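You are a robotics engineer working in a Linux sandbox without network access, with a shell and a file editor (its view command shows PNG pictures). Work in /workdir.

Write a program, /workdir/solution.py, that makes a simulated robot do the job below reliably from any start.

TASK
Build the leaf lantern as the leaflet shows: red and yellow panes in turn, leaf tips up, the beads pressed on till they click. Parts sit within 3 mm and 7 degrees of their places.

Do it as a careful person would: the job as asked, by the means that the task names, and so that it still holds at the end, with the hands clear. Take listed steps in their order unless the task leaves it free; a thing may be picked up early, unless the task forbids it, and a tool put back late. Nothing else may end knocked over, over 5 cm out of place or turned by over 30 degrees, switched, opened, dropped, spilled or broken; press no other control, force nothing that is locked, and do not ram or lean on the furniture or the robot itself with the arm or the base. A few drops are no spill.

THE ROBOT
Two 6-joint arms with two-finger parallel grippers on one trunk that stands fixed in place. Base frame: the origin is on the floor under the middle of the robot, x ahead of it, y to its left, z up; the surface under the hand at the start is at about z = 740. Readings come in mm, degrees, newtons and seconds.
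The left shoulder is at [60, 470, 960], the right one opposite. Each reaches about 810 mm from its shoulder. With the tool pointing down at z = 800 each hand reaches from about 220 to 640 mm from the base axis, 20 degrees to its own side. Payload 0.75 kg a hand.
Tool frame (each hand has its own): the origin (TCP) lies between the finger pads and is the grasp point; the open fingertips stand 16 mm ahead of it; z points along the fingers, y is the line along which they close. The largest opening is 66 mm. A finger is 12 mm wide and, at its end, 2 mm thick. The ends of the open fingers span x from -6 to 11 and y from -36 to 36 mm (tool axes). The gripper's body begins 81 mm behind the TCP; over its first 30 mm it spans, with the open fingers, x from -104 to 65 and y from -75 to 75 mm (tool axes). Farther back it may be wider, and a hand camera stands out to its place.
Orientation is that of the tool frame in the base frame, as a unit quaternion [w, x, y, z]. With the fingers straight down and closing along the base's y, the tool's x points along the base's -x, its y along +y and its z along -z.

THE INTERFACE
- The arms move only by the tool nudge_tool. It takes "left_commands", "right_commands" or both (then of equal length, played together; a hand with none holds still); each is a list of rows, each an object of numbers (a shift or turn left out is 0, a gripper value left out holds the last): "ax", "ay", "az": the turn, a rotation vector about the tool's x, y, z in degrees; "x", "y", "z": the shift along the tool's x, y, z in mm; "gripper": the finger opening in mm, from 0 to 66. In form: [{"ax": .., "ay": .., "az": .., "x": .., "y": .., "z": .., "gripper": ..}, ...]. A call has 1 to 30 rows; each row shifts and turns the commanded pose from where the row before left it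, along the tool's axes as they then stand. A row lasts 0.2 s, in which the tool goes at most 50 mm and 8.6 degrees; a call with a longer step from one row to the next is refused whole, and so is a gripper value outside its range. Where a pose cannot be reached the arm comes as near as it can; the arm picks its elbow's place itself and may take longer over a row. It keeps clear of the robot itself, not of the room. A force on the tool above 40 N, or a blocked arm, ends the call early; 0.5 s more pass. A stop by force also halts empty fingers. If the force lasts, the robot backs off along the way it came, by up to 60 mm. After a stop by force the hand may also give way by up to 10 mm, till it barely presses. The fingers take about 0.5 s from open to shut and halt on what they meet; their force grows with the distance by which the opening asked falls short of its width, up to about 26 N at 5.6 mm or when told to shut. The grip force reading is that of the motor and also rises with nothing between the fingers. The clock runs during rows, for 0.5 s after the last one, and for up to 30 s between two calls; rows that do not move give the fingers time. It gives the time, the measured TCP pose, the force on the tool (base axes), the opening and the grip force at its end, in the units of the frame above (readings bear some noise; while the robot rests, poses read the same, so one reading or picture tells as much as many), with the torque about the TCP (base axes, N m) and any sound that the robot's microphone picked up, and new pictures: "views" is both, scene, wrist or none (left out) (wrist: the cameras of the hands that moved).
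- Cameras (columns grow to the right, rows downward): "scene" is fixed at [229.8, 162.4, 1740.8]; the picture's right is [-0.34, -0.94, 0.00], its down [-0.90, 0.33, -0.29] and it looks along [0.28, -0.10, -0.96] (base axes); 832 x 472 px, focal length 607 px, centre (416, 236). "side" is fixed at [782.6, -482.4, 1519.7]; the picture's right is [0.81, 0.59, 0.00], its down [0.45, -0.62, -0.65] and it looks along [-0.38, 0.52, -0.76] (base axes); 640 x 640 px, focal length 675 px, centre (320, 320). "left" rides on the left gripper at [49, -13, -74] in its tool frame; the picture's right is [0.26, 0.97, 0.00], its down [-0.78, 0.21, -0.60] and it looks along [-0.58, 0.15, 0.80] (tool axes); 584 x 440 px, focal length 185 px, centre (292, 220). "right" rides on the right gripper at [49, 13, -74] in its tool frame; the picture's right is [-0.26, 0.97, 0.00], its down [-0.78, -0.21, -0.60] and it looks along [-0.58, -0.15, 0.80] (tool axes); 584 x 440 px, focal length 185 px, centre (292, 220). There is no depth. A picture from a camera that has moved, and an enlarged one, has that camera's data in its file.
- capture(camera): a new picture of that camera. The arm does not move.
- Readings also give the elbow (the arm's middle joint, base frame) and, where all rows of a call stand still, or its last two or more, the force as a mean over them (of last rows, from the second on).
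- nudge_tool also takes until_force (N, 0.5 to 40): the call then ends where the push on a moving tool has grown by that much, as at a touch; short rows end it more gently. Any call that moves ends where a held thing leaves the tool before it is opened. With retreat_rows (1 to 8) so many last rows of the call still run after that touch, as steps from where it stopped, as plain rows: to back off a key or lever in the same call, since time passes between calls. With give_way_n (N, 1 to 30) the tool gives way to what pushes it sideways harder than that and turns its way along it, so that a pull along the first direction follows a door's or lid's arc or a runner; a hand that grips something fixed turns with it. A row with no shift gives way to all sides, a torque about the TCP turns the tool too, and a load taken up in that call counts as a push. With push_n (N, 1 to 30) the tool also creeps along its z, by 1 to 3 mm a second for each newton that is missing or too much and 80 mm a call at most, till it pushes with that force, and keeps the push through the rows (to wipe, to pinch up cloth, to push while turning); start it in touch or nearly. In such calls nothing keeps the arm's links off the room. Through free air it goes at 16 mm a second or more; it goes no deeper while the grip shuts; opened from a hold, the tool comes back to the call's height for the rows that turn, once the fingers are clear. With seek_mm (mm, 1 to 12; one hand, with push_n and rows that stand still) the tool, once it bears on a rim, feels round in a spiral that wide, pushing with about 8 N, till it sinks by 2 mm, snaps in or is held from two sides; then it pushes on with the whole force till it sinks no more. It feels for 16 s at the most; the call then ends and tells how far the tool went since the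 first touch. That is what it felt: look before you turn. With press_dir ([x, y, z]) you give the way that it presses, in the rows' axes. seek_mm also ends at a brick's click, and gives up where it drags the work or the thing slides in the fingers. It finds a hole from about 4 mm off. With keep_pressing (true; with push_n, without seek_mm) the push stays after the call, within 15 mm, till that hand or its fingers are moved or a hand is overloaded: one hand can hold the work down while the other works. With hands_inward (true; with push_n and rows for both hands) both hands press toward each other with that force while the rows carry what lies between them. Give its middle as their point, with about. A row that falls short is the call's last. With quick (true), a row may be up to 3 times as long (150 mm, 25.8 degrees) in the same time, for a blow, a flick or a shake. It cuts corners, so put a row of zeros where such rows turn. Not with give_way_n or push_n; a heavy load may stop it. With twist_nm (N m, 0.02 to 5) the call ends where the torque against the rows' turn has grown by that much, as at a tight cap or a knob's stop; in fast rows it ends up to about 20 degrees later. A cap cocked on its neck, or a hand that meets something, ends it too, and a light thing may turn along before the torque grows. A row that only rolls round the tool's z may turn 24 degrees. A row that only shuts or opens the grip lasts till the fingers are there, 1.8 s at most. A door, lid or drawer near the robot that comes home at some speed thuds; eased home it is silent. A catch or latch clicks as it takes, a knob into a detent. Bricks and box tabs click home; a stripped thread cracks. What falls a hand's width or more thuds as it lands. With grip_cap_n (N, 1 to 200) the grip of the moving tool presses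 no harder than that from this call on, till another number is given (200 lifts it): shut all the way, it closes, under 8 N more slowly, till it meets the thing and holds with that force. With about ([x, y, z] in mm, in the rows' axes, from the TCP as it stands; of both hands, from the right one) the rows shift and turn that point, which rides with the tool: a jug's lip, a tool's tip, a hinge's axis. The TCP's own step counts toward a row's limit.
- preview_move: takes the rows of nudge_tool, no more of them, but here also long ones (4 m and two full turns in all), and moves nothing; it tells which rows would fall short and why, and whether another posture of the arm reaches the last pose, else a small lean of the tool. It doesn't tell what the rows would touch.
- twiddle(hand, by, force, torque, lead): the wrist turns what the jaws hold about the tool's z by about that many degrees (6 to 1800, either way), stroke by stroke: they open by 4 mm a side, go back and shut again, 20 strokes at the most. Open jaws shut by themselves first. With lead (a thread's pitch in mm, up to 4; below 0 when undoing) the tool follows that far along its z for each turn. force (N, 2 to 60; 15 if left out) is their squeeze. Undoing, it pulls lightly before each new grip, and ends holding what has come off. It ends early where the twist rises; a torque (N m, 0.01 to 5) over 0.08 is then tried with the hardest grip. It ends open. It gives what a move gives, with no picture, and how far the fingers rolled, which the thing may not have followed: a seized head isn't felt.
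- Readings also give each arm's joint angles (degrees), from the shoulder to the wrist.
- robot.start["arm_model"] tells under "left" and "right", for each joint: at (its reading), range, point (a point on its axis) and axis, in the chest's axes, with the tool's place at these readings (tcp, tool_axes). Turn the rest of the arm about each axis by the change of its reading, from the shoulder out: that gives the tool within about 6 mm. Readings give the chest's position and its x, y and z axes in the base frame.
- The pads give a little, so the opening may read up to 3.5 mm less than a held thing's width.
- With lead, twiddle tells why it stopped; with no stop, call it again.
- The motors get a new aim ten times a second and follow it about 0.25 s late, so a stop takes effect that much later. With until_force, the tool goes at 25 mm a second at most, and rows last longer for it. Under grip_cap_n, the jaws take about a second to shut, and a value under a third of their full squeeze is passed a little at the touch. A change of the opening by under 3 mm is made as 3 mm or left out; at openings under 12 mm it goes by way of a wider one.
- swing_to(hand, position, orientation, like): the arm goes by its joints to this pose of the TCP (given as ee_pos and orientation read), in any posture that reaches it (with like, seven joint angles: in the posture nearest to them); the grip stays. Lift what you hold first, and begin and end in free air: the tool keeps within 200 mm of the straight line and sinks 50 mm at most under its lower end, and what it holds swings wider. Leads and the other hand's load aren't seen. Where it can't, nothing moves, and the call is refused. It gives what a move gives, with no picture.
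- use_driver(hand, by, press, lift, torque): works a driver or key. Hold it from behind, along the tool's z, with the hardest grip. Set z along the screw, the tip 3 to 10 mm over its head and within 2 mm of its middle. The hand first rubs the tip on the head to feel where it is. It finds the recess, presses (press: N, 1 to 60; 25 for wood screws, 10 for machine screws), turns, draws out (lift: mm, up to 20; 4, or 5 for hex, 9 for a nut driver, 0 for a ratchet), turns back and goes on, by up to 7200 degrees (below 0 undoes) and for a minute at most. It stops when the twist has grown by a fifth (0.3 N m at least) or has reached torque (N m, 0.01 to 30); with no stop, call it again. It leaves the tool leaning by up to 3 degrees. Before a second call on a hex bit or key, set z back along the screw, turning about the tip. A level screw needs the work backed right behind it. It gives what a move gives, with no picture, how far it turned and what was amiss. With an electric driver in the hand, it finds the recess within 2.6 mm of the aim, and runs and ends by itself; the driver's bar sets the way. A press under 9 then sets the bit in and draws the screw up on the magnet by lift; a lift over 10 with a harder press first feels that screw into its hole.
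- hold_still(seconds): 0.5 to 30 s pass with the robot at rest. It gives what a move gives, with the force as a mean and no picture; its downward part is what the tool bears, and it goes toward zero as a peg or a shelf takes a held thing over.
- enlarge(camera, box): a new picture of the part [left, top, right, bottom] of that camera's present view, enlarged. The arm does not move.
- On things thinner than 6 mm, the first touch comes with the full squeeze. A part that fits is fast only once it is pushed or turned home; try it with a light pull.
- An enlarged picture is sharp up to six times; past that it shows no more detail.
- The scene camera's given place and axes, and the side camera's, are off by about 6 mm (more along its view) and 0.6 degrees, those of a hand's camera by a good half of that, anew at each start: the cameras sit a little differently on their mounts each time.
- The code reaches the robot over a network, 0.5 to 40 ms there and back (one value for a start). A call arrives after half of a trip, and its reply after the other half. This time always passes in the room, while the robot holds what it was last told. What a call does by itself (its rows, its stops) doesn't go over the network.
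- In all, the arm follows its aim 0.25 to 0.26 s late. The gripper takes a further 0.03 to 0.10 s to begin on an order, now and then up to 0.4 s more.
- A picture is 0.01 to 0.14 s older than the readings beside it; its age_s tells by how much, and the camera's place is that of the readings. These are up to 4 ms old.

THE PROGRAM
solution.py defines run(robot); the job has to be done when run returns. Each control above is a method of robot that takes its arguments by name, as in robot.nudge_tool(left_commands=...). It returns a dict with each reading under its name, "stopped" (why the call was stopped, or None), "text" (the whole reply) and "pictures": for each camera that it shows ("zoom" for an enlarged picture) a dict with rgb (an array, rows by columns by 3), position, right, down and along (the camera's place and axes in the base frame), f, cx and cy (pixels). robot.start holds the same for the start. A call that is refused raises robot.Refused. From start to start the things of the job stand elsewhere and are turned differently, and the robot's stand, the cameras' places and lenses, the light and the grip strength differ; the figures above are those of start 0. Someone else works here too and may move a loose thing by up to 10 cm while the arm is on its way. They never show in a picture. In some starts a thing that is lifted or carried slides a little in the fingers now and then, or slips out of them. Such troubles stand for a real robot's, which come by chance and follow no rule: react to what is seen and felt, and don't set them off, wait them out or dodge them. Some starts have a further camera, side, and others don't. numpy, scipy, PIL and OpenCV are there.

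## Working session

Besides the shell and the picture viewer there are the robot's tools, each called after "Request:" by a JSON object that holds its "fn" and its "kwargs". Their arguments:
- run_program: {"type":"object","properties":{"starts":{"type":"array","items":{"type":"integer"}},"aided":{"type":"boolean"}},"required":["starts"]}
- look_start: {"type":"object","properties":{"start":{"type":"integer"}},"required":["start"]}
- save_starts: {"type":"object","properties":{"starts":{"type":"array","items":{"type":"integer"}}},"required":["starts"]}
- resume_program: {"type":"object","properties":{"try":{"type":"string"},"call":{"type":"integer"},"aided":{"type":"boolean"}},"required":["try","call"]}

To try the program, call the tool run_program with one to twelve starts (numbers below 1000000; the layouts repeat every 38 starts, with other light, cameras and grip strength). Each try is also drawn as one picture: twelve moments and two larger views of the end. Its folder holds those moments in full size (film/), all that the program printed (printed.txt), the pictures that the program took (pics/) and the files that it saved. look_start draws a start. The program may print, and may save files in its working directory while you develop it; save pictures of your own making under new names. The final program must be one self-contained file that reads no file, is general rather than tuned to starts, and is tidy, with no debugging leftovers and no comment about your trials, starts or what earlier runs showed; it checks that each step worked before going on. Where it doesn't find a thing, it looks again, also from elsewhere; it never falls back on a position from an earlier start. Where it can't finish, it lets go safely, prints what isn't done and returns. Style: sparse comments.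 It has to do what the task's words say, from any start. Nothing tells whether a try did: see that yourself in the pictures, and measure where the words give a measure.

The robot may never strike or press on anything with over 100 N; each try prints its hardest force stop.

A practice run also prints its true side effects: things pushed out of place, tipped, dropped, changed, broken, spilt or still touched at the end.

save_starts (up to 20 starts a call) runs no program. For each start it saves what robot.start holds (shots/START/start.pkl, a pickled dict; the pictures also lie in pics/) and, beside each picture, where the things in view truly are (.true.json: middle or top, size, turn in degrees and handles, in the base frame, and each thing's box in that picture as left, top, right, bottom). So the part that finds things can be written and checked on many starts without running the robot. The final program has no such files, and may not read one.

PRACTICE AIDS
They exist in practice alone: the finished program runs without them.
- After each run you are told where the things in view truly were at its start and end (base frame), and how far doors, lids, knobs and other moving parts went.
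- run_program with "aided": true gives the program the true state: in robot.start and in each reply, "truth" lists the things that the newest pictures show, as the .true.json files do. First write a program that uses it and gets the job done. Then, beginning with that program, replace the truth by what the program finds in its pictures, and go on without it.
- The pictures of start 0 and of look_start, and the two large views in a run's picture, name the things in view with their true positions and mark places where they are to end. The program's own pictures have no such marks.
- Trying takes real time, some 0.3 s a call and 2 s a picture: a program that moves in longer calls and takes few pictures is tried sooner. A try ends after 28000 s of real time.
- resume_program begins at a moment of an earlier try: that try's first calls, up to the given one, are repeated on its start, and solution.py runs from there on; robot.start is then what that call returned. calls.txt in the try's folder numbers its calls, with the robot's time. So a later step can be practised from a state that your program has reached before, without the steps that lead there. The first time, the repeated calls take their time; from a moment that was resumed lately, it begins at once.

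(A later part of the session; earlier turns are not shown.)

```bash
cd /workdir; sed -n 305,338p src/i_job.py; cat src/g_plan.py
```

```text
        arm.thing.sunk = 0.0

    def let_go(self, arm, grasp):
        arm.thing = None
        arm.send([arm.q + arm.bands.lead(arm.q, 0)], pause=3, grip=grasp.opening)
        arm.line(arm.pose @ shift(z=-STAND_OFF), step=12, pause=1)

    def offer(self, thing, arm, grasp, tool):
        self.travel(arm, tool)
        self.feel_hold(arm, self.look(arm, corners([thing])))

    def rest(self, thing, arm, grasp, pose):
        self.travel(arm, raised(pose, 15) @ inv(arm.hold))
        self.feel_hold(arm, self.look(arm, corners([thing])))
        self.settle(arm, raised(pose, 6) @ inv(arm.hold), tol=(3, 2, 1.5))
        self.line(arm, raised(pose, -0.7) @ inv(arm.hold), step=4, free=False)
        thing.T = shift(*thing.middle[:2] - apply(pose, thing.kind.middle)[:2]) @ pose
        thing.sure = thing.kind is not BEAD
        self.let_go(arm, grasp)

    def post_watcher(self, arm, pose):
        """Bring the free hand to watch a fitting that the holding hand's camera can't judge."""
        tools = [raised(pose, h) @ inv(arm.hold) @ shift(z=-back) for h in (0, 45, 90) for back in (0, STAND_OFF)]
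        busy = [s for T in tools if (q := arm.reachable(T, 3, 2)) is not None for s in arm.solids(q)]
        if arm.thing.kind is ROOF:
            return self.go_see(apply(pose, ring(75, -25)), (190, 230, 280), unlike([], 25), busy)
        if arm.thing.kind is PANE and arm.grasp.width < PANE_WIDE / 2:
            return self.go_see(apply(pose, block((0,), (-15, 15), (112, 130, 150))), FAR, face_on(pose[:3, 0]), busy)

    def fit(self, thing, arm, grasp, pose):
        kind, handling = thing.kind, HANDLING[thing.kind]
        place, foot = inv(self.base.T) @ pose, kind.points[kind.points[:, 2] < 1]

        def tool(height, aside=(0, 0)):


# ---------------------------------------------------------------- planning

# A grasp's pose is the tool's in the thing's frame; slack is how much less room than usual will do for it.
Grasp = collections.namedtuple("Grasp", "name pose width opening cost slack", defaults=[0])
# The fitting: how high over its place the part meets its seat and is clear of it; the cost of letting it slide home so far.
Handling = collections.namedtuple("Handling", "grasps turns entry clear drops lift hands")
Step = collections.namedtuple("Step", "verb arm grasp T")
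STAND_OFF, ROOMY, TRANSFER = 45.0, 16.0, 5.0


def grasps(points, yaws, tilts, width, opening, pad, cost=0.0):
    return [Grasp((p, yaw, tilt), pointing(p, yaw, tilt) @ shift(-pad[0], 0, -pad[1]), width, opening,
                  cost + 0.2 * i + abs(tilt) / 90) for i, p in enumerate(points) for yaw in yaws for tilt in tilts]


def turns(count):
    return np.array([turn(EZ, 360 * k / count) for k in range(count)])


PIN_FREE = PIN_TOP - POST_TOP - ROOF_THICK
TILTS = (0, 15, 30, 42, 52, 62)
HANDLING = {
    LIGHT: Handling(grasps([(0, 0, 13)], [0], TILTS[:5], 38, 54, (3, 12)), turns(24), RECESS, RECESS + 5, {0: 0}, 15, False),
    POST: Handling(grasps([(0, 0, 85), (0, 0, 60), (0, 0, 32)], [30, 90], TILTS + (-25, 90, -90), 16, 32, (1.5, 5)),
                   turns(3), TENON, TENON + 5, {0: 0}, 20, True),
    PANE: Handling(grasps([(0, 0, 76), (0, 13, 78), (0, -14, 74), (0, -16, 40), (0, -16, 20)], [90], TILTS + (-25, 72, 90), 3, 18, (2, 8))
                   + grasps([(0, 0, 77), (0, 0, 45), (0, 0, 22)], [0], TILTS + (90, -90), PANE_WIDE, 66, (2, 10), 1.0),
                   turns(2), POST_TOP - TENON, PIN_TOP - TENON + 5, {d: d / 20 for d in range(0, 49, 8)}, 20, True),
    ROOF: Handling(grasps([(0, 0, 26.5)], [0, 15, 30, 45], TILTS[:5], 26, 46, (2, 7)),
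                   turns(6), PIN_TOP - POST_TOP, PIN_TOP - POST_TOP + 6, {0: 0}, 15, False),
    BEAD: Handling(grasps([(0, 0, BEAD_HIGH / 2)], [0], range(-165, 181, 15), 15.6, 29, (2.5, 12.5)),
                   turns(24), PIN_FREE, PIN_FREE + 5, {0: 0, 2: 2, 4: 2.2}, 15, False),
}
POKES = [poke for tilt in TILTS[:4] for poke in grasps([(0, 0, BEAD_HIGH)], [0], [tilt], 0, 0, (6 if tilt else 2, 16))]


def strain(q):
    """How ill a posture suits fine work."""
    q = np.degrees(q)
    return 2.5 * soft(q[2], 55, 15) ** 2 + 1.5 * soft(q[4], 45, 12) ** 2 + abs(q[3]) / 150 + abs(q[5]) / 300


def awkward(tool):
    """A cost for slanted fingers, more so with the camera on their upper side."""
    return 1.2 * abs(tool[2, 0]) ** 2 + 2.5 * max(tool[2, 0], 0) + 8 * abs(tool[2, 1])


def wrist_within(arm, tools, reach=597):
    wrists = tools[..., :3, :3] @ arm.chain.wrist_in_tool + tools[..., :3, 3]
    return np.linalg.norm(wrists - apply(arm.cal.stand(), arm.chain.shoulder), axis=-1) < reach


def postures(arm, grasp, kind, T, rise):
    """The thing's like-looking poses at T that the arm reaches with this grasp, also that much higher; best first."""
    poses, found, margins = T @ HANDLING[kind].turns, [], (17 - 3 * grasp.slack, 13 - 2 * grasp.slack)
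    tools = poses @ grasp.pose
    fine = (tools[:, 2, 2] < -0.4 + grasp.slack / 10) & (np.abs(tools[:, 2, 1]) < 0.2)
    fine &= wrist_within(arm, raised(tools, rise), 602 + 2 * grasp.slack)
    for pose, tool in zip(poses[fine], tools[fine]):
        low, high = arm.reachable(tool, *margins), arm.reachable(raised(tool, rise), *margins)
        if low is not None and high is not None and arm.reachable(tool @ shift(z=-STAND_OFF), 8, 6) is not None:
            found.append((max(strain(low), strain(high)) + awkward(tool), pose))
    return sorted(found, key=lambda f: f[0])


def tightness(arm, grasp, tool, rise, obstacles):
    """A cost for little room round the hand as it opens, backs off or rises; None if there is none."""
    least = 6.0
    for opening, T in ([(grasp.opening, tool @ shift(z=-d)) for d in (0, 15, 30, STAND_OFF)]
                       + [(grasp.width, raised(tool, z)) for z in (0, 12, rise)]):
        least = obstacles.room(arm.hand.cloud(opening), T, least)
        if least < 1 - 0.7 * grasp.slack:
            return None
    return (6 - least) / 4


def taking(arm, grasp, kind, T, obstacles, lift):
    """The best way to take up or set down a thing at T with this grasp: its cost and the thing's pose."""
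    best = None
    for cost, pose in postures(arm, grasp, kind, T, lift):
        if best is None or cost + 0.4 < best[0]:
            tight = tightness(arm, grasp, pose @ grasp.pose, lift, obstacles)
            if tight is not None and (best is None or cost + tight < best[0]):
                best = cost + tight, pose
    return best


def seating(arm, grasp, kind, pose, obstacles, limit=99.0):
    """The cost, if under the limit, of fitting a part in this very pose, and how far it is to slide home."""
    best, handling = None, HANDLING[kind]
    for drop, cost in handling.drops.items():
        if cost + 0.4 < limit:
            tight = tightness(arm, grasp, raised(pose @ grasp.pose, drop), handling.clear - drop, obstacles)
            if tight is not None and cost + tight < limit:
                limit = cost + tight
                best = limit, drop
    return best


def fitting(arm, grasp, kind, T, obstacles):
    """The best way to fit a part at T with this grasp: its cost and the part's pose."""
    best = None
    for cost, pose in postures(arm, grasp, kind, T, HANDLING[kind].clear):
        seat = seating(arm, grasp, kind, pose, obstacles, (best[0] if best else 99) - cost)
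        if seat:
            best = cost + seat[0], pose
    return best and (best[0] + grasp.cost, best[1])


def handing(giver, held, taker, grasp, kind):
    """The best meeting of two hands on a thing: its cost, the giver's pose, and the thing's as the taker sees it."""
    best, sign = None, 1 if giver.side == "left" else -1
    hand = Obstacles(giver.hand.solids(np.eye(4), held.opening))
    for twist in HANDLING[kind].turns:
        across = inv(held.pose) @ twist @ grasp.pose
        room = hand.room(taker.hand.cloud(grasp.opening), across, 24)
        if room < 12 or hand.room(taker.hand.cloud(grasp.opening), across @ shift(z=-25), 24) < 12:
            continue
        tools = np.array([pointing((x, sign * 10, 250), -sign * yaw, tilt)
                          for x in (330, 400) for yaw in (20, 50, 80) for tilt in (0, 25, 50)])
        for tool in tools[wrist_within(giver, tools, 585) & wrist_within(taker, tools @ across, 585)]:
            qs = giver.reachable(tool), taker.reachable(tool @ across), taker.reachable(tool @ across @ shift(z=-STAND_OFF))
            if all(q is not None for q in qs) and (tool @ across)[2, 2] < -0.2:
                cost = (strain(qs[0]) + strain(qs[1])) / 2 + (24 - room) / 6
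                if best is None or cost < best[0]:
                    best = cost, tool, tool @ inv(held.pose) @ twist
    return best


def rests(bench, arms, thing):
    """Poses in which a thing can be set down on a free part of the mat, to be taken anew."""
    size, rim = thing.kind.radius, 30 + thing.kind.radius
    xs, ys = (np.arange(a + rim, b - rim, 10.0) for a, b in zip(bench.low, bench.high))
    spots = np.array([(x, y, 6) for x in xs for y in ys])
    free = np.min([solid.distance(apply(inv(T), spots)) for solid, T in bench.solids(thing)], 0) - size
    far = [np.linalg.norm(spots - apply(arm.cal.stand(), arm.chain.shoulder), axis=1) for arm in arms]
    for distance in (np.maximum(*far), *far):
        for spot in spots[free > 15][np.argsort((np.maximum(distance, 430) - 2 * np.minimum(free, 65))[free > 15])[:1]]:
            yield shift(*spot[:2])
            if thing.kind is BEAD:
                yield from (upright((*spot[:2], 7.8), yaw) @ ON_SIDE @ shift(z=-BEAD_HIGH / 2) for yaw in ALL_ROUND)


def route(bench, arms, things, goal, failures, slack):
    """The cheapest steps that bring one of the things to the goal, by way of the other hand or the mat if need be.

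    things gives for each the cost of choosing it; steps that have failed cost more.
    """
    kind = next(iter(things)).kind
    handling = HANDLING[kind]
    holder = next((arm for arm in arms if arm.thing in things), None)
    options = [grasp._replace(slack=slack) for grasp in handling.grasps] + ([holder.held(slack + 1)] if holder else [])
    holds = [(arm, i) for arm in arms for i in range(len(handling.grasps))]
    around = functools.cache(lambda thing: Obstacles(bench.fixed + bench.solids(thing)))
    seated = Obstacles(bench.fixed + bench.solids(*[t for t in things if t.sunk or holder]))
    spots = functools.cache(lambda thing: list(rests(bench, arms, thing)))
    fits = functools.cache(lambda arm, i: fitting(arm, options[i], kind, goal, seated))
    least = min([fits(*hold)[0] for hold in holds if fits(*hold)], default=None)
    if least is None:
        return None
    queue, count, done = [], itertools.count(), set()

    def rest_of(state):
        hold = state[1:] if isinstance(state[1], Arm) else None
        return 0 if state[1] == "goal" else least if not hold else min((fits(*hold) or [99])[0], least + TRANSFER)

    def push(cost, state, steps, work=None):
        if state not in done:
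            heapq.heappush(queue, (cost + rest_of(state), next(count), cost, state, steps, work))

    @functools.cache
    def on_bench(verb, thing, spot, arm, i):
        T, sunk = (thing.T, thing.sunk) if spot is None else (spots(thing)[spot], 0)
        found = taking(arm, options[i], kind, T, around(thing), handling.lift + sunk)
        return found and (found[0], [Step(verb, arm, options[i], found[1])])

    def hand_over(arm, i, j):
        found = handing(arm, options[i], arm.other, options[j], kind)
        return found and (found[0], [Step("offer", arm, options[i], found[1]), Step("take", arm.other, options[j], found[2])])

    def fit_in(arm, i):
        return fits(arm, i) and (fits(arm, i)[0], [Step("fit", arm, options[i], fits(arm, i)[1])])

    for thing in [holder.thing] if holder else things:
        push(0 if holder else things[thing], (thing, holder, len(options) - 1) if holder else (thing, None), [])
    while queue:
        _, _, cost, state, steps, work = heapq.heappop(queue)
        if state in done or cost > 4 * TRANSFER + 20 + things[state[0]]:
            continue
        if work:
            found = work()
            if found:
                shunned = sum(2 * failures[step.verb, step.arm, step.grasp.name] ** 2 for step in found[1])
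                push(cost + found[0] + shunned, state, steps + found[1])
            continue
        done.add(state)
        thing, where = state[:2]
        if where == "goal":
            return thing, steps, cost
        if not isinstance(where, Arm):
            for arm, i in holds:
                push(cost, (thing, arm, i), steps, functools.partial(on_bench, "take", thing, where, arm, i))
            continue
        arm, i = state[1:]
        push(cost, (thing, "goal"), steps, functools.partial(fit_in, arm, i))
        if handling.hands:
            for j in range(len(handling.grasps)):
                push(cost + TRANSFER, (thing, arm.other, j), steps, functools.partial(hand_over, arm, i, j))
        else:
            for spot in range(len(spots(thing))):
                push(cost + TRANSFER, (thing, spot), steps, functools.partial(on_bench, "rest", thing, spot, arm, i))


def best_route(*problem):
    """A route with the usual room, or with less where that saves much."""
    best = None
    for slack in (0, 1, 2):
        if best is None or len(best[1]) > 4:
            found = route(*problem, slack)
            if found and (best is None or found[2] + 4 * slack < best[2]):
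                best = found[0], found[1], found[2] + 4 * slack
    return best
```

```bash
cd /workdir; cat src/c_arm.py
```

```text
# ---------------------------------------------------------------- arms

JOINTS = [0, 1, 3, 4, 5, 6]
SURFACE = 745.0


class Trouble(Exception):
    """A step that did not work as meant."""


class Defeat(Exception):
    """The job can't be finished."""


class Lost(Trouble):
    def __init__(self, thing, how):
        super().__init__("the %s %s" % (thing.kind.name, how))
        self.thing = thing


def angle_about(axis, a, b):
    return math.atan2(axis @ np.cross(a, b), a @ b - (a @ axis) * (b @ axis))


class Chain:
    """An arm's kinematics as its motors see it, in the base frame."""

    def __init__(self, model, chest):
        self.axes = unit(np.array(model["axis"])[JOINTS])
        self.points = np.array(model["point"])[JOINTS] + chest
        self.limits = np.array(model["range"])[JOINTS] * RAD
        u, _, vt = np.linalg.svd(np.array(model["tool_axes"]).T)
        self.home = frame(u @ vt, np.array(model["tcp"]) + chest)
        self.home, self.axes, self.points = self.links(-np.array(model["at"])[JOINTS] * RAD)
        self.shoulder, self.elbow, self.wrist = self.points[[1, 2, 4]]
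        self.wrist_in_tool = apply(inv(self.home), self.wrist)

    def links(self, q):
        """The tool's pose, and each joint's axis and point."""
        R, p = np.eye(3), np.zeros(3)
        axes, points = np.empty((6, 3)), np.empty((6, 3))
        for i in range(6):
            axes[i], points[i] = R @ self.axes[i], R @ self.points[i] + p
            R = R @ rot(self.axes[i] * q[i])
            p = points[i] - R @ self.points[i]
        return frame(R, p) @ self.home, axes, points

    def fk(self, q):
        return self.links(q)[0]

    def jacobian(self, q):
        T, axes, points = self.links(q)
        return T, np.r_[np.cross(axes, T[:3, 3] - points).T, axes.T]

    def load(self, q):
        """Roughly the torque of gravity on each joint."""
        T, axes, points = self.links(q)
        centres = [(points[1] + points[2]) / 2, (points[2] + points[4]) / 2, points[4], apply(T, (-10, 0, -110))]
        carried = np.array([[0, 0, 0, 0], [1.5, 1, .5, 1], [0, 1, .5, 1], [0, 0, 0, 1], [0, 0, 0, 1], [0, 0, 0, 0]])
        lever = carried @ np.array(centres) - carried.sum(1)[:, None] * points
        return 0.00981 * (axes[:, 1] * lever[:, 0] - axes[:, 0] * lever[:, 1])

    def ik(self, T):
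        """Joint angles with the elbow up and the wrist bent down; None out of reach."""
        a = self.axes
        goal = apply(T, self.wrist_in_tool) - self.shoulder
        upper, fore = self.elbow - self.shoulder, self.wrist - self.elbow
        cos = (goal @ goal - upper @ upper - fore @ fore) / (2 * math.sqrt((upper @ upper) * (fore @ fore)))
        if abs(cos) > 1:
            return None
        q = np.zeros(6)
        q[0] = angle_about(a[0], np.cross(a[1], EZ), goal)
        q[2] = math.acos(cos) - angle_about(a[2], upper, fore)
        q[1] = angle_about(a[1], upper + rot(a[2] * q[2]) @ fore, rot(-a[0] * q[0]) @ goal)
        rest = (rot(a[0] * q[0]) @ rot(a[1] * (q[1] + q[2]))).T @ T[:3, :3] @ self.home[:3, :3].T
        aim = rest @ a[5]
        q[4] = math.acos(np.clip(aim @ a[5], -1, 1))
        q[3] = angle_about(a[3], rot(a[4] * q[4]) @ a[5], aim)
        q[5] = angle_about(a[5], a[4], (rot(a[3] * q[3]) @ rot(a[4] * q[4])).T @ rest @ a[4])
        return q


class Calibration:
    """Kalman filter from motor angles to the true pose over the mat.

    State: joint offsets 0:6, sag 6:12, stand 12:18, camera mount 18:24, link lengths 24:26, and joint
    offsets that hold only near the last picture 26:32.
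    """

    LOCAL = 0.09 * RAD

    def __init__(self, chain, mount):
        self.chain, self.mount = chain, mount
        self.x = np.zeros(32)
        self.x[14] = -SURFACE
        spread = np.r_[np.array([1, 1, 1, 3, 3, 3]) * RAD, np.array([0, .1, .15, .5, .5, 0]) * RAD,
                       15, 15, 8, np.array([.1, .1, 1]) * RAD, 3, 3, 3, [.35 * RAD] * 3, 1, 1, [self.LOCAL] * 6]
        self.P = np.diag(spread ** 2)
        self.seen_at = np.zeros(6)

    def nearness(self, q):
        return math.exp(-np.linalg.norm(q - self.seen_at) / (25 * RAD))

    def offsets(self, q):
        return self.x[:6] + self.x[6:12] * self.chain.load(q) + self.x[26:] * self.nearness(q)

    def stand(self):
        return frame(rot(self.x[15:18]), self.x[12:15])

    def stretch(self, points):
        return unit(points[[2, 4]] - points[[1, 2]])

    def tool(self, q):
        T, _, points = self.chain.links(q + self.offsets(q))
        T[:3, 3] += self.x[24:26] @ self.stretch(points)
        return self.stand() @ T

    def lens(self):
        return nudged(self.mount, self.x[18:24])

    def joints(self, T):
        T = inv(self.stand()) @ T
        true = self.chain.ik(T)
        if true is None:
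            return None
        true = self.chain.ik(shift(*-self.x[24:26] @ self.stretch(self.chain.links(true)[2])) @ T)
        if true is None:
            return None
        return true - self.offsets(true - self.offsets(true - self.x[:6]))

    def expect(self, q):
        """The camera's pose at q, its derivative by the state, and its covariance."""
        fade = np.r_[np.ones(26), [self.nearness(q)] * 6]
        self.x *= fade
        self.P = self.P * np.outer(fade, fade) + np.diag((1 - fade ** 2) * self.LOCAL ** 2)
        self.seen_at = q.copy()
        tool, stand = self.tool(q), self.stand()
        T = tool @ self.lens()
        _, axes, points = self.chain.links(q + self.offsets(q))
        axes, points = axes @ stand[:3, :3].T, apply(stand, points)
        J = np.r_[np.cross(axes, T[:3, 3] - points).T, axes.T]
        H = np.zeros((6, 32))
        H[:, :6], H[:, 6:12], H[:, 26:] = J, J * self.chain.load(q), J
        H[:, 12:18] = np.eye(6)
        H[:3, 15:18] = np.cross(np.eye(3), T[:3, 3] - stand[:3, 3]).T
        H[:3, 18:21] = H[3:, 21:24] = tool[:3, :3]
        H[:3, 24:26] = self.stretch(points).T
        return T, H, H @ self.P @ H.T + np.diag([.15 ** 2] * 3 + [(.05 * RAD) ** 2] * 3)

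    def loosen(self, at, shifts, degrees):
        """Allow for the mat having slid, and turned about a point."""
        root = np.zeros((32, 3))
        root[12, 0] = root[13, 1] = shifts
        root[12:18, 2] = np.r_[np.cross(EZ, self.x[12:15] - at), EZ] * degrees * RAD
        self.P = self.P + root @ root.T

    def learn(self, q, seen, cov, gate=60):
        for _ in range(3):
            T, H, S = self.expect(q)
            e, S = gap(T, seen), S + cov
            if _ == 0:
                before, self.surprise = self.x.copy(), e @ np.linalg.solve(S, e)
                if self.surprise > gate:
                    return False
            K = np.linalg.solve(S, H @ self.P).T
            self.x = before + K @ (e + H @ (self.x - before))
        self.P = self.P - K @ H @ self.P
        self.P = (self.P + self.P.T) / 2
        return True


class Bands:
    """Kalman filter for how far a command has to lead each joint to move it one way.

    State: four terms a joint 0:24 (a constant, its load, and its friction without and with load), and a shift
    of the whole command 24:27.
    """

    LOADS = np.array([1, 13, 6, 1.5, 1.5, 1])
    SPREAD = np.outer([.08, .3, .15, .08, .12, .08], [1, 1, .7, .7]).ravel() * RAD
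    NOISE = np.array([.12, .15, .14, .3, .2, .3]) * RAD

    def __init__(self, chain):
        self.chain = chain
        self.x = np.r_[0, 0, .14, 0, -.15, -.45, .6, .5, .1, 0, .3, 0, 0, 0, .12, 0, -.05, 0, .24, 0, 0, 0, .14, 0, 0, 0, 0] * RAD
        self.P = np.diag(np.r_[self.SPREAD, 1, 1, 1] ** 2)

    def restart(self):
        self.x[24:], self.P = 0, block_diag(self.P[:24, :24], np.eye(3))

    def terms(self, q, way):
        load, way = self.chain.load(q) / self.LOADS, way * np.ones(6)
        own = np.c_[np.ones(6), load, way, way * np.abs(load)]
        return np.c_[(np.eye(6)[:, :, None] * own).reshape(6, 24), np.linalg.pinv(self.chain.jacobian(q)[1])[:, :3]]

    def lead(self, q, way):
        return self.terms(q, way) @ self.x

    def learn(self, q, way, lead, moved):
        H = self.terms(q, way)[moved]
        self.P += np.diag(np.r_[self.SPREAD * 0.03, 0.1, 0.1, 0.1] ** 2)
        S = H @ self.P @ H.T + np.diag(self.NOISE[moved] ** 2) + H[:, 24:] @ H[:, 24:].T / 16
        gain, limit = np.linalg.solve(S, H @ self.P).T, 3 * np.sqrt(np.diag(S))
        self.x += gain @ np.clip(lead[moved] - H @ self.x, -limit, limit)
        self.P -= gain @ H @ self.P
        self.P = (self.P + self.P.T) / 2


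class Ears:
    """Whether a click was heard lately, and how many beads are on, going by their clicks and pops."""

    def __init__(self):
        self.clicked, self.beads_on = False, 0

    def listen(self, reply):
        heard = " ".join(line for line in reply["text"].splitlines() if line.startswith("heard"))
        clicks = heard.count("snap") + heard.count("click")
        self.clicked |= clicks > 0
        self.beads_on = max(0, self.beads_on + clicks - heard.count("pop"))
        return reply


class Arm:
    """One arm. Poses are true poses over the mat; commands allow for each joint's dead band."""

    STIFFNESS = np.array([43, 265, 227, 78, 37, 10.4]) * 1000

    def __init__(self, robot, side, ears):
        self.robot, self.side, self.ears, self.other = robot, side, ears, None
        self.chain = Chain(robot.start["arm_model"][side], np.array(robot.start["chest position"]))
        self.read(robot.start)
        self.cal = Calibration(self.chain, inv(self.chain.fk(self.q)) @ View(robot.start["pictures"][side]).told)
        self.command = self.q.copy()
        self.bands, self.hand = Bands(self.chain), Hand(side)
        self.opening = self.width
        self.locks, self.tone = 0, np.array([0, 0, 4.6])
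        self.thing = self.hold = self.grasp = self.held_width = None
        self.parked = False

    def read(self, reply):
        w, x, y, z = reply[self.side + "_orientation"]
        self.q = np.array(reply[self.side + "_joint angles"])[JOINTS] * RAD
        self.refine(frame(Rotation.from_quat([x, y, z, w]).as_matrix(), reply[self.side + "_ee_pos"]), 0.04, 0.04)
        self.width = reply[self.side + "_gripper_width"]
        self.force = np.array(reply.get(self.side + "_mean force", reply[self.side + "_contact_force"]))

    def refine(self, told, turn_noise, joint_noise):
        T, J = self.chain.jacobian(self.q)
        w = 1 / np.r_[[0.06] * 3, [turn_noise * RAD] * 3]
        A = np.r_[J * w[:, None], np.eye(6) / (joint_noise * RAD)]
        self.q = self.q + np.linalg.lstsq(A, np.r_[gap(T, told) * w, np.zeros(6)], rcond=None)[0]

    def take_in(self, reply):
        self.read(reply)
        self.other.read(reply)
        self.ears.listen(reply)
        ODD(reply)  # dev
        return not reply["stopped"] and "out of reach" not in reply["text"]

    @property
    def pose(self):
        return self.cal.tool(self.q)

    def held(self, slack):
        return self.grasp._replace(pose=inv(self.hold), slack=slack)

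    def forearm(self, q):
        wrist, elbow = apply(self.cal.stand(), self.chain.links(q)[2][[4, 2]])
        along = unit(elbow - wrist)
        across = unit(np.cross(along, EZ))
        return frame(np.c_[across, np.cross(along, across), along], wrist)

    def solids(self, q=None):
        q = self.q if q is None else q
        return self.hand.solids(self.cal.tool(q), self.width) + [(FOREARM.solids[0], self.forearm(q))]

    def trunk(self):
        return [(solid, self.cal.stand()) for solid in TRUNK]

    def rest(self):
        """Tell the motors to stay where they are, which also makes their command known."""
        self.bands.restart()
        self.command = self.q + self.bands.lead(self.q, 0)
        T = self.chain.fk(self.command)
        x, y, z, w = Rotation.from_matrix(T[:3, :3]).as_quat()
        try:
            self.take_in(self.robot.swing_to(hand=self.side, position=T[:3, 3].tolist(), orientation=[w, x, y, z]))
        except self.robot.Refused:
            self.command = self.q.copy()

    def send(self, commands, pause=0, grip=None, **options):
        """Play joint commands, one a row."""
        T, rows = self.chain.fk(self.command), []
        for self.command in commands:
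            d = gap(T, self.chain.fk(self.command))
            n = int(max(np.linalg.norm(d[:3]) / 48, np.linalg.norm(d[3:]) / (8.3 * RAD))) + 1
            for _ in range(n):
                step = np.r_[d[:3] @ T[:3, :3], d[3:] @ T[:3, :3] / RAD] / n
                rows.append(dict(zip(("x", "y", "z", "ax", "ay", "az"), map(float, step))))
                T = nudged(T, d / n)
        rows += [{} for _ in range(pause)]
        if grip is not None:
            rows[0]["gripper"] = self.opening = float(grip)
        for i in range(0, len(rows), 30):
            if not self.take_in(self.robot.nudge_tool(**{self.side + "_commands": rows[i:i + 30]}, **options)):
                self.rest()
                return False
        return True

    def follow(self, path, free=True, **options):
        """Go through joint angles, leading each joint by its dead band; in free air, learn those bands."""
        commands, anchor, way, run = [], self.q.copy(), np.zeros(6), np.zeros(6)
        for q in path:
            moves = np.abs(q - anchor) > 0.04 * RAD
            run = np.where(moves & (np.sign(q - anchor) != way), 0, run) + moves * np.abs(q - anchor)
            way, anchor = np.where(moves, np.sign(q - anchor), way), np.where(moves, q, anchor)
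            commands.append(anchor + self.bands.lead(q, way))
        q0, c0 = self.q.copy(), self.command.copy()  # dev
        done = self.send(commands, **options)
        MOVES.append((self.side, free, len(path), options.get('pause', 0), q0, c0, anchor, way, run, commands[-1], self.q.copy(), self.chain.load(anchor), self.jacobian(self.pose[:3, 3]), self.robot.n))  # dev
        if done and free and np.linalg.norm(gap(self.chain.fk(anchor), self.chain.fk(self.q))[:3]) > 18:
            P('  SHORT', gap(self.chain.fk(anchor), self.chain.fk(self.q)) / DEG)  # dev
            self.rest()
            return False
        if done and free:
            strayed = (way == 0) & (np.abs(self.q - anchor) > 0.4 * RAD)
            way = np.where(strayed, np.sign(self.q - anchor), way)
            self.bands.learn(anchor, way, self.command - self.q, strayed | (run > 0.15 * RAD))
        return done

    def reachable(self, T, bend=17, wrist=13):
        q = self.cal.joints(T)
        if q is None or q[2] < bend * RAD or q[4] < wrist * RAD:
            return None
        room = np.minimum(q - self.chain.limits[:, 0], self.chain.limits[:, 1] - q)
        return q if room.min() > (bend / 8) ** 2 * RAD else None

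    @staticmethod
    def fractions(rows):
        n = int(rows * 1.25 + 1.5)
        speed = np.minimum(1, np.minimum(np.arange(n) + 1, n - np.arange(n) - 0.5) / max(1, min(3, n / 3)))
        return np.cumsum(speed) / speed.sum()

    def straight(self, A, B, step=25):
        """Joint angles along a straight line; None if it leaves the arm's reach."""
        d = gap(A, B)
        rows = max(np.linalg.norm(d[:3]) / step, np.linalg.norm(d[3:]) / (5 * RAD))
        path = [self.reachable(nudged(A, d * s), 6, 4) for s in np.r_[0, self.fractions(rows)]]
        if all(q is not None for q in path) and np.abs(np.diff(path, axis=0)).max() < 40 * RAD:
            return path[1:]

    def curved(self, a, b):
        """Joint angles evenly from a to b."""
        along = [self.chain.fk(a + (b - a) * s) for s in np.linspace(0, 1, 6)]
        d = np.array([gap(A, B) for A, B in zip(along, along[1:])])
        rows = max(np.linalg.norm(d[:, :3], axis=1).sum() / 36, np.linalg.norm(d[:, 3:], axis=1).sum() / (7 * RAD),
                   np.abs(b - a).max() / (9 * RAD))
        return [a + (b - a) * s for s in self.fractions(rows)]

    def line(self, T, step=25, **options):
        path = self.straight(self.pose, T, step)
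        if path is None:
            raise Trouble("no straight way for the %s arm" % self.side)
        return self.follow(path, **options)

    def jacobian(self, point):
        _, axes, points = self.chain.links(self.q + self.cal.offsets(self.q))
        return np.r_[np.cross(axes, apply(inv(self.cal.stand()), point) - points).T, axes.T]

    def settle(self, T, tip=(0, 0, 0), tol=(0.6, 1.5, 0.8), tries=6):
        """Bring the tool's point tip to where pose T has it; tol is level and upright mm, and degrees."""
        weight = 1 / np.r_[tol[0], tol[0], tol[1], [tol[2] * RAD] * 3]
        at, boost = shift(*tip), 1
        for n in range(tries + 1):
            now = self.pose @ at
            e = gap(now, T @ at) * weight
            off = max(np.linalg.norm(e[:2]), abs(e[2]), np.linalg.norm(e[3:]))
            if off < 1 + 0.08 * n or n == tries:
                return off
            J = self.jacobian(now[:3, 3]) * weight[:, None]
            best = None
            for used in map(np.array, itertools.product((False, True), repeat=6)):
                dq, A = np.zeros(6), J[:, used]
                dq[used] = np.linalg.solve(A.T @ A + np.eye(used.sum()) / (3 * RAD) ** 2, A.T @ e)
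                cost = np.sum((J @ dq - e) ** 2) + np.sum((A * 0.05 * RAD) ** 2) + 0.01 * used.sum()
                if best is None or cost < best[0]:
                    best = cost, dq
            before = self.q
            self.follow([before + best[1] * boost], pause=1)
            boost = min(boost + 0.7, 3) if np.linalg.norm(J @ (self.q - before)) < 0.3 * off else 1

    def press(self, q, point, force, rows=2):
        """With the joints at q and about to go down, bear on a point with a force through their springs."""
        J = self.jacobian(point)
        way = np.clip(np.linalg.lstsq(J, np.r_[-EZ, 0, 0, 0], rcond=None)[0] / (0.05 * RAD), -1, 1)
        goal = q + J[:3].T @ force / self.STIFFNESS + self.bands.lead(q, 0.6 * way)
        return self.send([self.command + (goal - self.command) * (i + 1) / rows for i in range(rows)], pause=2)

    def grip(self, opening, **options):
        self.send([], pause=2, grip=opening, **options)
        return self.width

    def picture(self, pic):
        view = View(pic)
        self.refine(view.told @ inv(self.cal.mount), 0.01, 0.5)
        view.q, view.T = self.q, self.pose @ self.cal.lens()
        view.mask(self.hand.seen_solids(self.pose, self.width + (1 if self.thing else 0)))
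        return view

    def capture(self):
        """A picture; a second one after a pause if the first is at odds with the readings."""
        for first in (True, False):
            view = self.picture(self.ears.listen(self.robot.capture(camera=self.side))["pictures"][self.side])
            view.balance(self.tone)
            view.locked, self.tone = self.true_up(view), view.tone
            if not first or view.locked is not False:
                break
            self.send([], pause=2)
        view.T = self.pose @ self.cal.lens()
        return view

    def enlarge(self, view, pts, margin=8):
        """An enlarged picture of these points, or None if view doesn't hold them or that gains little."""
        px = view.project(pts[view.local(pts)[:, 2] > 5])
        if not len(px):
            return None
        low = np.maximum(px.min(0) - margin, 0).astype(int)
        high = np.minimum(px.max(0) + margin, view.size - 1).astype(int) + 1
        if (high - low).min() < 12 or ((high - low) / view.size).max() > 0.7:
            return None
        reply = self.ears.listen(self.robot.enlarge(camera=self.side, box=np.r_[low, high].tolist()))
        zoom = self.picture(reply["pictures"]["zoom"])
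        px = np.stack(np.meshgrid(*np.linspace(10, zoom.size - 10, 30).T), -1)
        same = view.colours(view.project(apply(view.T, zoom.rays(px))))
        zoom.tone = view.tone + np.median(tones(zoom.colours(px)) - tones(same), (0, 1))
        return zoom

    def true_up(self, view):
        """Learn from the mat's grid in a picture where the arm truly is. None if it isn't seen, False if it is at odds."""
        self.cal.loosen(self.pose[:3, 3], 0.03, 0.005)
        guess, _, S = self.cal.expect(view.q)
        spread = np.sqrt(np.diag(S))
        sure = spread[:3].max() < 1.5 and spread[3:].max() < 0.6 * RAD
        for lost in (False, True)[not sure:]:
            found = grid_pose(view, guess, lost)
            if found is not None and self.cal.learn(view.q, *found):
                self.locks += 1
                return True
        if found is None or not sure:
            return None
        slid = copy.deepcopy(self.cal)
        slid.loosen(guess[:3, 3], 10, 1.5)
        P('  mat?', gap(guess, found[0]) / DEG, self.cal.surprise)  # dev
        if not slid.learn(view.q, *found, gate=25):
            return False
        self.other.cal.x[12:18] += slid.x[12:18] - self.cal.x[12:18]
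        self.other.cal.loosen(guess[:3, 3], 0.5, 0.15)
        P('  MAT SLID', (slid.x[12:18] - self.cal.x[12:18]) / DEG)  # dev
        self.cal = slid
        return True


def pointing(p, yaw=0.0, tilt=0.0):
    """The tool at p, fingers down, then tilted so that they point toward the heading yaw."""
    return upright(p, yaw) @ frame(np.diag([-1.0, 1, -1])) @ turn(EY, -tilt)
```

```bash
cd /workdir; cat src/d_shapes.py src/e_sight.py
```

```text
# ---------------------------------------------------------------- shapes

def block(xs, ys, zs):
    return np.array(list(itertools.product(xs, ys, zs)), float)


def lathe(profile, n=20, phase=0.0):
    return np.concatenate([ring(r, z, n, phase) for r, z in profile])


def stack(outline, *levels):
    return np.concatenate([np.c_[outline[:, :2], np.full(len(outline), z)] for z in levels])


def triangle(side, corner, z=0.0):
    """A triangle with cut corners, one of them toward +x; the arguments are distances from its middle."""
    half = (2 * side - corner) / math.sqrt(3)
    return np.concatenate([apply(turn(EZ, a), [[corner, -half, z], [corner, half, z]]) for a in (0, 120, 240)])


def hexagon(flat, corner, z=0.0):
    """A hexagon with blunt corners toward multiples of 60 degrees."""
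    half = 2 * flat - math.sqrt(3) * corner
    return np.concatenate([apply(turn(EZ, a), [[corner, -half, z], [corner, half, z]]) for a in range(0, 360, 60)])


class Solid:
    """A convex body. Its colour is one name, or a pair for its level faces and its sides."""

    def __init__(self, pts, colour=None):
        hull = ConvexHull(pts)
        first, face = np.unique(np.round(hull.equations, 3) + 0.0, axis=0, return_index=True, return_inverse=True)[1:]
        self.planes, self.points, face = hull.equations[first], pts[hull.vertices], face.ravel()
        self.middle = (self.points.min(0) + self.points.max(0)) / 2
        self.radius = np.linalg.norm(self.points - self.middle, axis=1).max()
        level, side = colour if isinstance(colour, tuple) else (colour, colour)
        self.colours = [level if abs(n) > 0.99 else side for n in self.planes[:, 2]]
        self.edges = [(*pts[np.delete(hull.simplices[i], k)], face[i], face[j])
                      for i, around in enumerate(hull.neighbors) for k, j in enumerate(around) if face[i] != face[j]]
        self.facets = pts[hull.simplices]

    def distance(self, pts):
        return (self.planes[:, :3] @ pts.T + self.planes[:, 3:]).max(0)

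    def hides(self, eye, pts, grow):
        """Which points the body, grown by so much, hides from eye."""
        rate = (pts - eye) @ self.planes[:, :3].T
        at = (grow - self.planes[:, :3] @ eye - self.planes[:, 3]) / np.where(np.abs(rate) < 1e-9, 1e-9, rate)
        return np.maximum(np.where(rate < 0, at, 0).max(1), 0) < np.minimum(np.where(rate < 0, 1, at).min(1), 1)

    def skin(self, pitch):
        """Points all over its surface."""
        pts = [self.points]
        for a, b, c in self.facets:
            n = int(max(np.linalg.norm(d) for d in (a - b, b - c, c - a)) / pitch * 1.5) + 1
            i, j = np.nonzero(np.add.outer(np.arange(n + 1), np.arange(n + 1)) <= n)
            pts.append(a + np.outer(i / n, b - a) + np.outer(j / n, c - a))
        pts = np.concatenate(pts)
        free, tree, kept = np.ones(len(pts), bool), cKDTree(pts), []
        for i in np.argsort(-(np.abs(pts @ self.planes[:, :3].T + self.planes[:, 3]) < 0.01).sum(1), kind="stable"):
            if free[i]:
                kept.append(i)
                free[tree.query_ball_point(pts[i], pitch * 0.8)] = False
        return pts[kept]


class Cloud:
    """Surface points, each with the clearance that it needs beyond the margin asked for."""

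    def __init__(self, pts, need=0.0):
        self.pts, self.need, self.tree = pts, need, cKDTree(pts)


class Obstacles:
    def __init__(self, solids):
        self.solids = [(solid, inv(T)) for solid, T in solids]
        self.centres = np.array([apply(T, solid.middle) for solid, T in solids])
        self.radii = np.array([solid.radius for solid, _ in solids])

    def room(self, cloud, T, enough=30.0):
        least, gaps = enough, cloud.tree.query(apply(inv(T), self.centres))[0] - self.radii
        for i in np.argsort(gaps):
            if gaps[i] - 4 > least or least < -3:
                break
            solid, back = self.solids[i]
            least = min(least, (solid.distance(apply(back @ T, cloud.pts)) - cloud.need).min())
        return least


class Kind:
    """A kind of thing: convex bodies, and samples along the outlines of its patches of colour.

    Faces that are seen at a slant whose sine is under gloss mirror their surroundings.
    """

    def __init__(self, name, solids, marks=(), pitch=3.0, skip=None, gloss=0.0, least=1):
        self.name, self.solids, self.gloss = name, solids, gloss
        self.points = np.concatenate([s.points for s in solids])
        self.middle = (self.points.min(0) + self.points.max(0)) / 2
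        self.radius = np.linalg.norm(self.points - self.middle, axis=1).max()
        self.cloud = Cloud(np.concatenate([s.skin(8) for s in solids]))
        rows = []

        def add(a, b, inward, face, beyond, colour, pitch):
            n = max(int(np.linalg.norm(b - a) / pitch) + 1, least)
            for at in a + np.outer((np.arange(n) + 0.5) / n, b - a):
                if not (skip and skip(at)):
                    rows.append((at, unit(b - a), inward, face, beyond, colour))

        for s in solids:
            for a, b, f, g in s.edges:
                face, other = s.planes[f, :3], s.planes[g, :3]
                if s.colours[f]:
                    inward = unit(face * (face @ other) - other)
                    add(a, b, inward, face, other * (s.colours[f] == s.colours[g]), s.colours[f], pitch)
        for loop, face, colour in marks:
            for a, b in zip(loop, np.roll(loop, 1, 0)):
                out = unit(np.cross(b - a, face))
                add(a, b, out * np.sign(out @ (a - loop.mean(0))), face, np.zeros(3), colour, pitch * 0.7)
        if rows:
            self.at, self.along, self.inward, self.face, self.beyond, self.colour = map(np.array, zip(*rows))


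PIN_RING, BASE_TOP, RECESS = 62.0, 29.0, 4.0
TENON, POST_TOP, PIN_TOP, ROOF_THICK = 12.0, 102.0, 117.0, 6.0
PANE_WIDE, PANE_HIGH, BEAD_HIGH, TABLE = 54.0, 88.0, 15.8, -9.0
SPOKES = [turn(EZ, 60 * k) @ shift(PIN_RING) for k in range(6)]


def in_groove(p):
    radius, off = np.hypot(p[0], p[1]), wrap(math.degrees(math.atan2(p[1], p[0])) - 60, 120)
    return radius > 7 and abs(off) < 22 or radius < 7 and abs(p[2] - TENON) < 0.1


BASE = Kind("base", [Solid(stack(hexagon(71.0, 80.6), 0, BASE_TOP), ("wood", None))],
            [(apply(S @ turn(EZ, 180), triangle(4.15, 6.7, BASE_TOP)), EZ, "wood") for S in SPOKES], 6,
            skip=lambda p: p[2] < 1 or np.hypot(p[0], p[1]) > 79.5)
ROOF = Kind("roof", [Solid(stack(hexagon(67.4, 76.8), 0, ROOF_THICK), ("wood", None)),
                     Solid(lathe([(11, 6), (11, 21)]), "brown"),
                     Solid(lathe([(11, 21), (13, 24), (13, 29), (11, 31)]), "brown")],
            [(apply(S, ring(2.9, z, 8)), n, "wood") for S in SPOKES for z, n in ((0, -EZ), (ROOF_THICK, EZ))], 6,
            skip=lambda p: np.hypot(p[0], p[1]) > 75.5 or abs(p[2] - 21) < 0.1)
LIGHT = Kind("tea light", [Solid(lathe([(19, 0), (19, 17)], 24), ("white", None)),
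                           Solid(lathe([(3, 17), (5, 25), (0.8, 38)], 8))])
POST = Kind("post", [Solid(lathe([(9.24, TENON), (9.24, POST_TOP)], 6, 30), "brown"),
                     Solid(np.r_[triangle(2.8, 4.55), stack(triangle(4.0, 6.5), 2.5, TENON)], "brown"),
                     Solid(lathe([(2.5, POST_TOP), (2.5, PIN_TOP - 4), (0.8, PIN_TOP)], 12), "wood")],
            [(apply(turn(EZ, a), [(3.6, -1.85, POST_TOP), (9, -1.85, POST_TOP), (9, 1.85, POST_TOP), (3.6, 1.85, POST_TOP)]),
              EZ, "brown") for a in (60, 180, 300)], skip=in_groove)
PANE = Kind("pane", [Solid(np.r_[block((-0.8, 0.8), (-25.5, 25.5), (0,)),
                                 block((-1.5, 1.5), (-27, 27), (2.5, PANE_HIGH))], "black")],
            [(np.array([[x, -20, 7], [x, 20, 7], [x, 20, 81], [x, -20, 81]]), EX * np.sign(x), "black") for x in (-1.5, 1.5)],
            4, gloss=0.35, least=5)
BEAD = Kind("bead", [Solid(lathe([(6, 0), (7.85, 3), (7.85, 12), (5.45, BEAD_HIGH)], 16), ("any", "rust"))], pitch=2.0)
RACK = Kind("rack", [Solid(block((-28, 28), (-17, 17), (0, 13)))])
STAND = Kind("stand", [Solid(block((-7, 7), (-21, 21), (0, 13)))])
FOREARM = Kind("forearm", [Solid(lathe([(50, -45), (50, 320)], 8))])
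TRUNK = [Solid(block((-200, x), (-650, 650), (600, z))) for x, z in ((185, 795), (140, 848))] + [
    Solid(lathe([(75, 800), (75, 1050)], 8) + (60, y, 0)) for y in (-470, 470)]


class Thing:
    """A thing in its pose T. Once fitted it has a slot, and it is fast unless it has yet to click.

    sunk is how deep it sticks in the lantern short of a slot; sure is whether it is known which way up it is.
    """

    def __init__(self, kind, T, colour=None):
        self.kind, self.T, self.origin, self.colour = kind, T, T, colour
        self.slot, self.fast, self.sunk, self.sure = None, True, 0.0, kind is not BEAD

    @property
    def middle(self):
        return apply(self.T, self.kind.middle)

    @property
    def solids(self):
        return [(solid, self.T) for solid in self.kind.solids]


def jaw(*sections):
    return np.concatenate([block((x0, x1), (y0, y1), (z,)) for x0, x1, y0, y1, z in sections])


class Hand:
    """The gripper's bodies in the tool's frame."""

    TIP, WAIST, HEEL = (-2.7, 7, 0, 2, 16), (-21, 18.5, 1, 21, -32), (-29, 29, 2, 27, -46)
    FINGER = Solid(jaw(TIP, HEEL, (-24, 24, 2, 27, -72)))
    FINGER_SEEN = [Solid(jaw(TIP, WAIST)), Solid(jaw(WAIST, HEEL, (-29, 29, 2, 27, -56), (-22, 22, 2, 27, -72)))]
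    FINGER_SKIN = FINGER.skin(5)

    def __init__(self, side):
        y = -14 if side == "left" else 14
        self.body = [Solid(b) for b in (
            block((-23, 23), (-76, 76), (-100, -72)), block((-38, 30), (-28, 28), (-135, -78)),
            np.array([(x, w, z) for w in (-24, 24) for x, z in ((-36, -112), (-62, -106), (-98, -90), (-108, -94),
                                                                (-119, -122), (-80, -141), (-36, -134))], float),
            lathe([(42, -135), (45, -225)], 8),
            np.r_[block((22,), (y - 4, y + 4), (-86, -78)), block((44, 64), (y - 12, y + 12), (-91, -72)), [[57, y, -68]]])]
        self.body_skin, self.clouds = np.concatenate([s.skin(11) for s in self.body]), {}

    @staticmethod
    def sides(opening):
        return [frame(np.diag([1.0, s, 1]), (0, s * opening / 2, 0)) for s in (-1, 1)]

    def cloud(self, openings):
        """The hand's skin at one opening, or at all between two."""
        least, most = key = round(np.min(openings)), round(np.max(openings))
        if key not in self.clouds:
            sides = [S for opening in np.linspace(least, most, math.ceil((most - least) / 25) + 1) for S in self.sides(opening)]
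            pts = np.concatenate([apply(S, self.FINGER_SKIN) for S in sides] + [self.body_skin])
            self.clouds[key] = Cloud(pts, np.clip(-pts[:, 2] / 20, 0, 4))
        return self.clouds[key]

    def solids(self, T, opening):
        return [(self.FINGER, T @ S) for S in self.sides(opening)] + [(s, T) for s in self.body]

    def seen_solids(self, T, opening):
        return [(s, T @ S) for S in self.sides(opening) for s in self.FINGER_SEEN] + [(self.body[0], T)]


# ---------------------------------------------------------------- sight

Fit = collections.namedtuple("Fit", "T cov share count")
SCATTER = np.random.default_rng(0).normal(size=(1500, 6))


def doubt(shifts, turns, R=np.eye(3)):
    """The covariance of a pose from its spreads, in mm and degrees, along the axes R."""
    root = np.kron(np.eye(2), R[:3, :3]) * np.r_[shifts, np.array(turns) * RAD]
    return root @ root.T + np.diag([1e-4] * 3 + [1e-8] * 3)


def hidden(eye, pts, solids, grow):
    out = np.zeros(len(pts), bool)
    rays = unit(pts - eye)
    for solid, T in solids:
        to = apply(T, solid.middle) - eye
        near = np.nonzero((to @ to - (rays @ to) ** 2 < (solid.radius + 1) ** 2) & ~out)[0]
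        if len(near):
            out[near] = solid.hides(apply(inv(T), eye), apply(inv(T), pts[near]), grow)
    return out


def outline(view, things, blockers):
    """Points on the things' edges that the view shows: places, normals in the picture, and inner colours."""
    eye, parts = view.T[:3, 3], []
    for thing in things:
        kind, sight = thing.kind, unit(apply(inv(thing.T), eye) - thing.kind.at)
        facing = (kind.face * sight).sum(1)
        rows = (facing > 0) & ((kind.beyond * sight).sum(1) <= kind.gloss * (facing > kind.gloss))
        colour = np.where(facing > kind.gloss, kind.colour, "any")
        at = apply(thing.T, kind.at)
        rows = np.nonzero(rows & view.shows(view.project(at)))[0]
        others = blockers + [s for t in things if t is not thing for s in t.solids]
        rows = rows[~hidden(eye, at[rows], thing.solids, -0.3) & ~hidden(eye, at[rows], others, 0.8)]
        R = thing.T[:3, :3].T
        parts.append((at[rows], kind.along[rows] @ R, kind.inward[rows] @ R, colour[rows]))
    at, along, inward, colour = map(np.concatenate, zip(*parts))
    px = view.project(at)
    normal = unit((view.project(at + along * 0.1) - px) @ [[0, 1], [-1, 0]] + 1e-12)
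    normal *= np.where(((view.project(at + inward * 0.1) - px) * normal).sum(1) > 0, -1, 1)[:, None]
    return at, normal, colour


def crossings(view, px, normal, colour, reach):
    """Along each normal, the likeliest places where its colour ends, and how likely they are."""
    steps = np.arange(-reach - 3, reach + 4)
    rgb = view.colours(px[:, None] + steps[:, None] * normal[:, None])
    member = np.zeros(rgb.shape[:2])
    for name in set(colour):
        member[colour == name] = view.tint(name, rgb[colour == name])
    rgb = rgb.astype(np.float32)
    slope = np.linalg.norm(rgb[:, 2:] - rgb[:, :-2], axis=2)[:, 1:-1]
    before, here, after = slope[:, :-2], slope[:, 1:-1], slope[:, 2:]
    inner = np.maximum.reduce([member[:, :-6], member[:, 1:-5], member[:, 2:-4]])
    outer = np.minimum(member[:, 6:], member[:, 5:-1])
    contrast = here / (rgb[:, 3:-3].mean(2) + 30)
    worth = (here >= before) * (here > after) * soft(contrast, 0.04, 0.2) * inner * (1 - 0.7 * outer)
    place = steps[3:-3] + np.clip((after - before) / (4 * here - 2 * before - 2 * after + 1e-6), -1, 1)
    best = np.argsort(-worth * (1 - 0.4 * np.abs(steps[3:-3]) / reach), 1)[:, :4]
    return np.take_along_axis(place, best, 1), np.take_along_axis(worth, best, 1)


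def evidence(views, things, blockers, centre, search):
    """For each edge point: its shift by a change of pose, the crossings near it, and their noise, in pixels."""
    parts = []
    for view in views:
        at, normal, colour = outline(view, things, blockers)
        if len(at):
            p = view.local(at)
            grad = np.c_[normal, -(normal * p[:, :2]).sum(1) / p[:, 2]] * view.f / p[:, 2:] @ view.T[:3, :3].T
            J = np.c_[grad, np.cross(at - centre, grad)]
            noise = np.hypot(0.45, 0.18 * np.linalg.norm(grad, axis=1))
            reach = int(min(np.max(2.5 * np.sqrt(((J @ search) * J).sum(1)) + 3 * noise) + 2, 90))
            parts.append((J, *crossings(view, view.project(at), normal, colour, reach), noise))
    return [np.concatenate(p) for p in zip(*parts)]


def fit(things, views, blockers, F, prior, rounds=3):
    """Move the things as one with the frame F, to where their outlines lie on the pictures' edges."""
    T, search, hold = F, prior, np.linalg.inv(prior)
    for n in range(rounds):
        moved = [Thing(t.kind, T @ inv(F) @ t.T) for t in things]
        found = evidence(views, moved, blockers, T[:3, 3], search)
        if not found or len(found[0]) < 8:
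            return Fit(F, prior, 0.0, 0)
        J, place, worth, noise = found
        spread, gone = np.sqrt(((J @ search) * J).sum(1)), gap(F, T)
        step, rows, fineness = np.zeros(7), np.arange(len(J)), 0.3
        if np.median(spread / noise) > 3:
            some = rows[::1 + len(rows) // 160]
            for scale, fineness in ((1.2, 0.3), (0.35, 0.12)):
                trials = step[:6] + scale * SCATTER @ np.linalg.cholesky(search).T
                e = (place[some] - (trials @ J[some].T)[..., None]) / np.hypot(fineness * spread, 2 * noise)[some, None]
                score = (worth[some] / (1 + e * e)).max(2).mean(1)
                step[:6] = trials[np.argmax(score - 0.004 * (((trials + gone) @ hold) * (trials + gone)).sum(1))]
        # The seventh unknown is how much larger than life blur and glare make things look.
        A = np.c_[J, np.ones(len(J))]
        for share in np.array([1, 1, 0.6, 0.6, 0.3, 0.3, 0, 0, 0]) * fineness:
            width = np.hypot(share * spread, 2 * noise)
            e = place - (A @ step)[:, None]
            weight = worth / (1 + (e / width[:, None]) ** 2) ** 2
            e, weight = e[rows, weight.argmax(1)], weight.max(1)
            w = weight / width ** 2
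            H = (A.T * w) @ A + block_diag(hold, 4)
            step += np.linalg.solve(H, (A.T * w) @ e - np.r_[hold @ (gone + step[:6]), 4 * step[6]])
        T, cov = nudged(T, step[:6]), np.linalg.inv(H)[:6, :6]
        search = cov + prior * 0.03 / (n + 1) ** 2
    return Fit(T, cov, float(np.minimum(weight * 2, 1).mean()), len(J))


def mosaic(views, colour, z, xs, ys, known=()):
    """How much each place of a level has a colour, over the views that show it, and how well it is seen."""
    pts = np.stack([*np.meshgrid(xs, ys, indexing="ij"), np.full((len(xs), len(ys)), float(z))], -1)
    total, seen = np.zeros(pts.shape[:2]), np.zeros(pts.shape[:2])
    for view in views:
        px, covered = view.project(pts), np.zeros(view.size[::-1], np.uint8)
        for solid, T in known:
            corners = apply(T, solid.points)
            if view.local(corners)[:, 2].min() > 5:
                cv2.fillConvexPoly(covered, cv2.convexHull(view.project(corners).round().astype(np.int32)), 1)
        cell = np.clip(px, 0, view.size - 1).astype(int)
        free = view.shows(px) & (cv2.dilate(covered, np.ones((3, 3), np.uint8))[cell[..., 1], cell[..., 0]] == 0)
        weight = free * np.minimum(1, 220 / np.linalg.norm(pts - view.T[:3, 3], axis=-1)) ** 3
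        total += weight * view.tint(colour, view.colours(px))
        seen += weight
    return total / (seen + 0.05), seen


def peaks(score, xs, ys, apart, floor, most):
    score, found = score.copy(), []
    while score.max() > floor and len(found) < most:
        i, j = np.unravel_index(score.argmax(), score.shape)
        found.append((xs[i], ys[j], score[i, j]))
        score[np.hypot(*np.meshgrid(xs - xs[i], ys - ys[j], indexing="ij")) < apart] = 0
    return found
```

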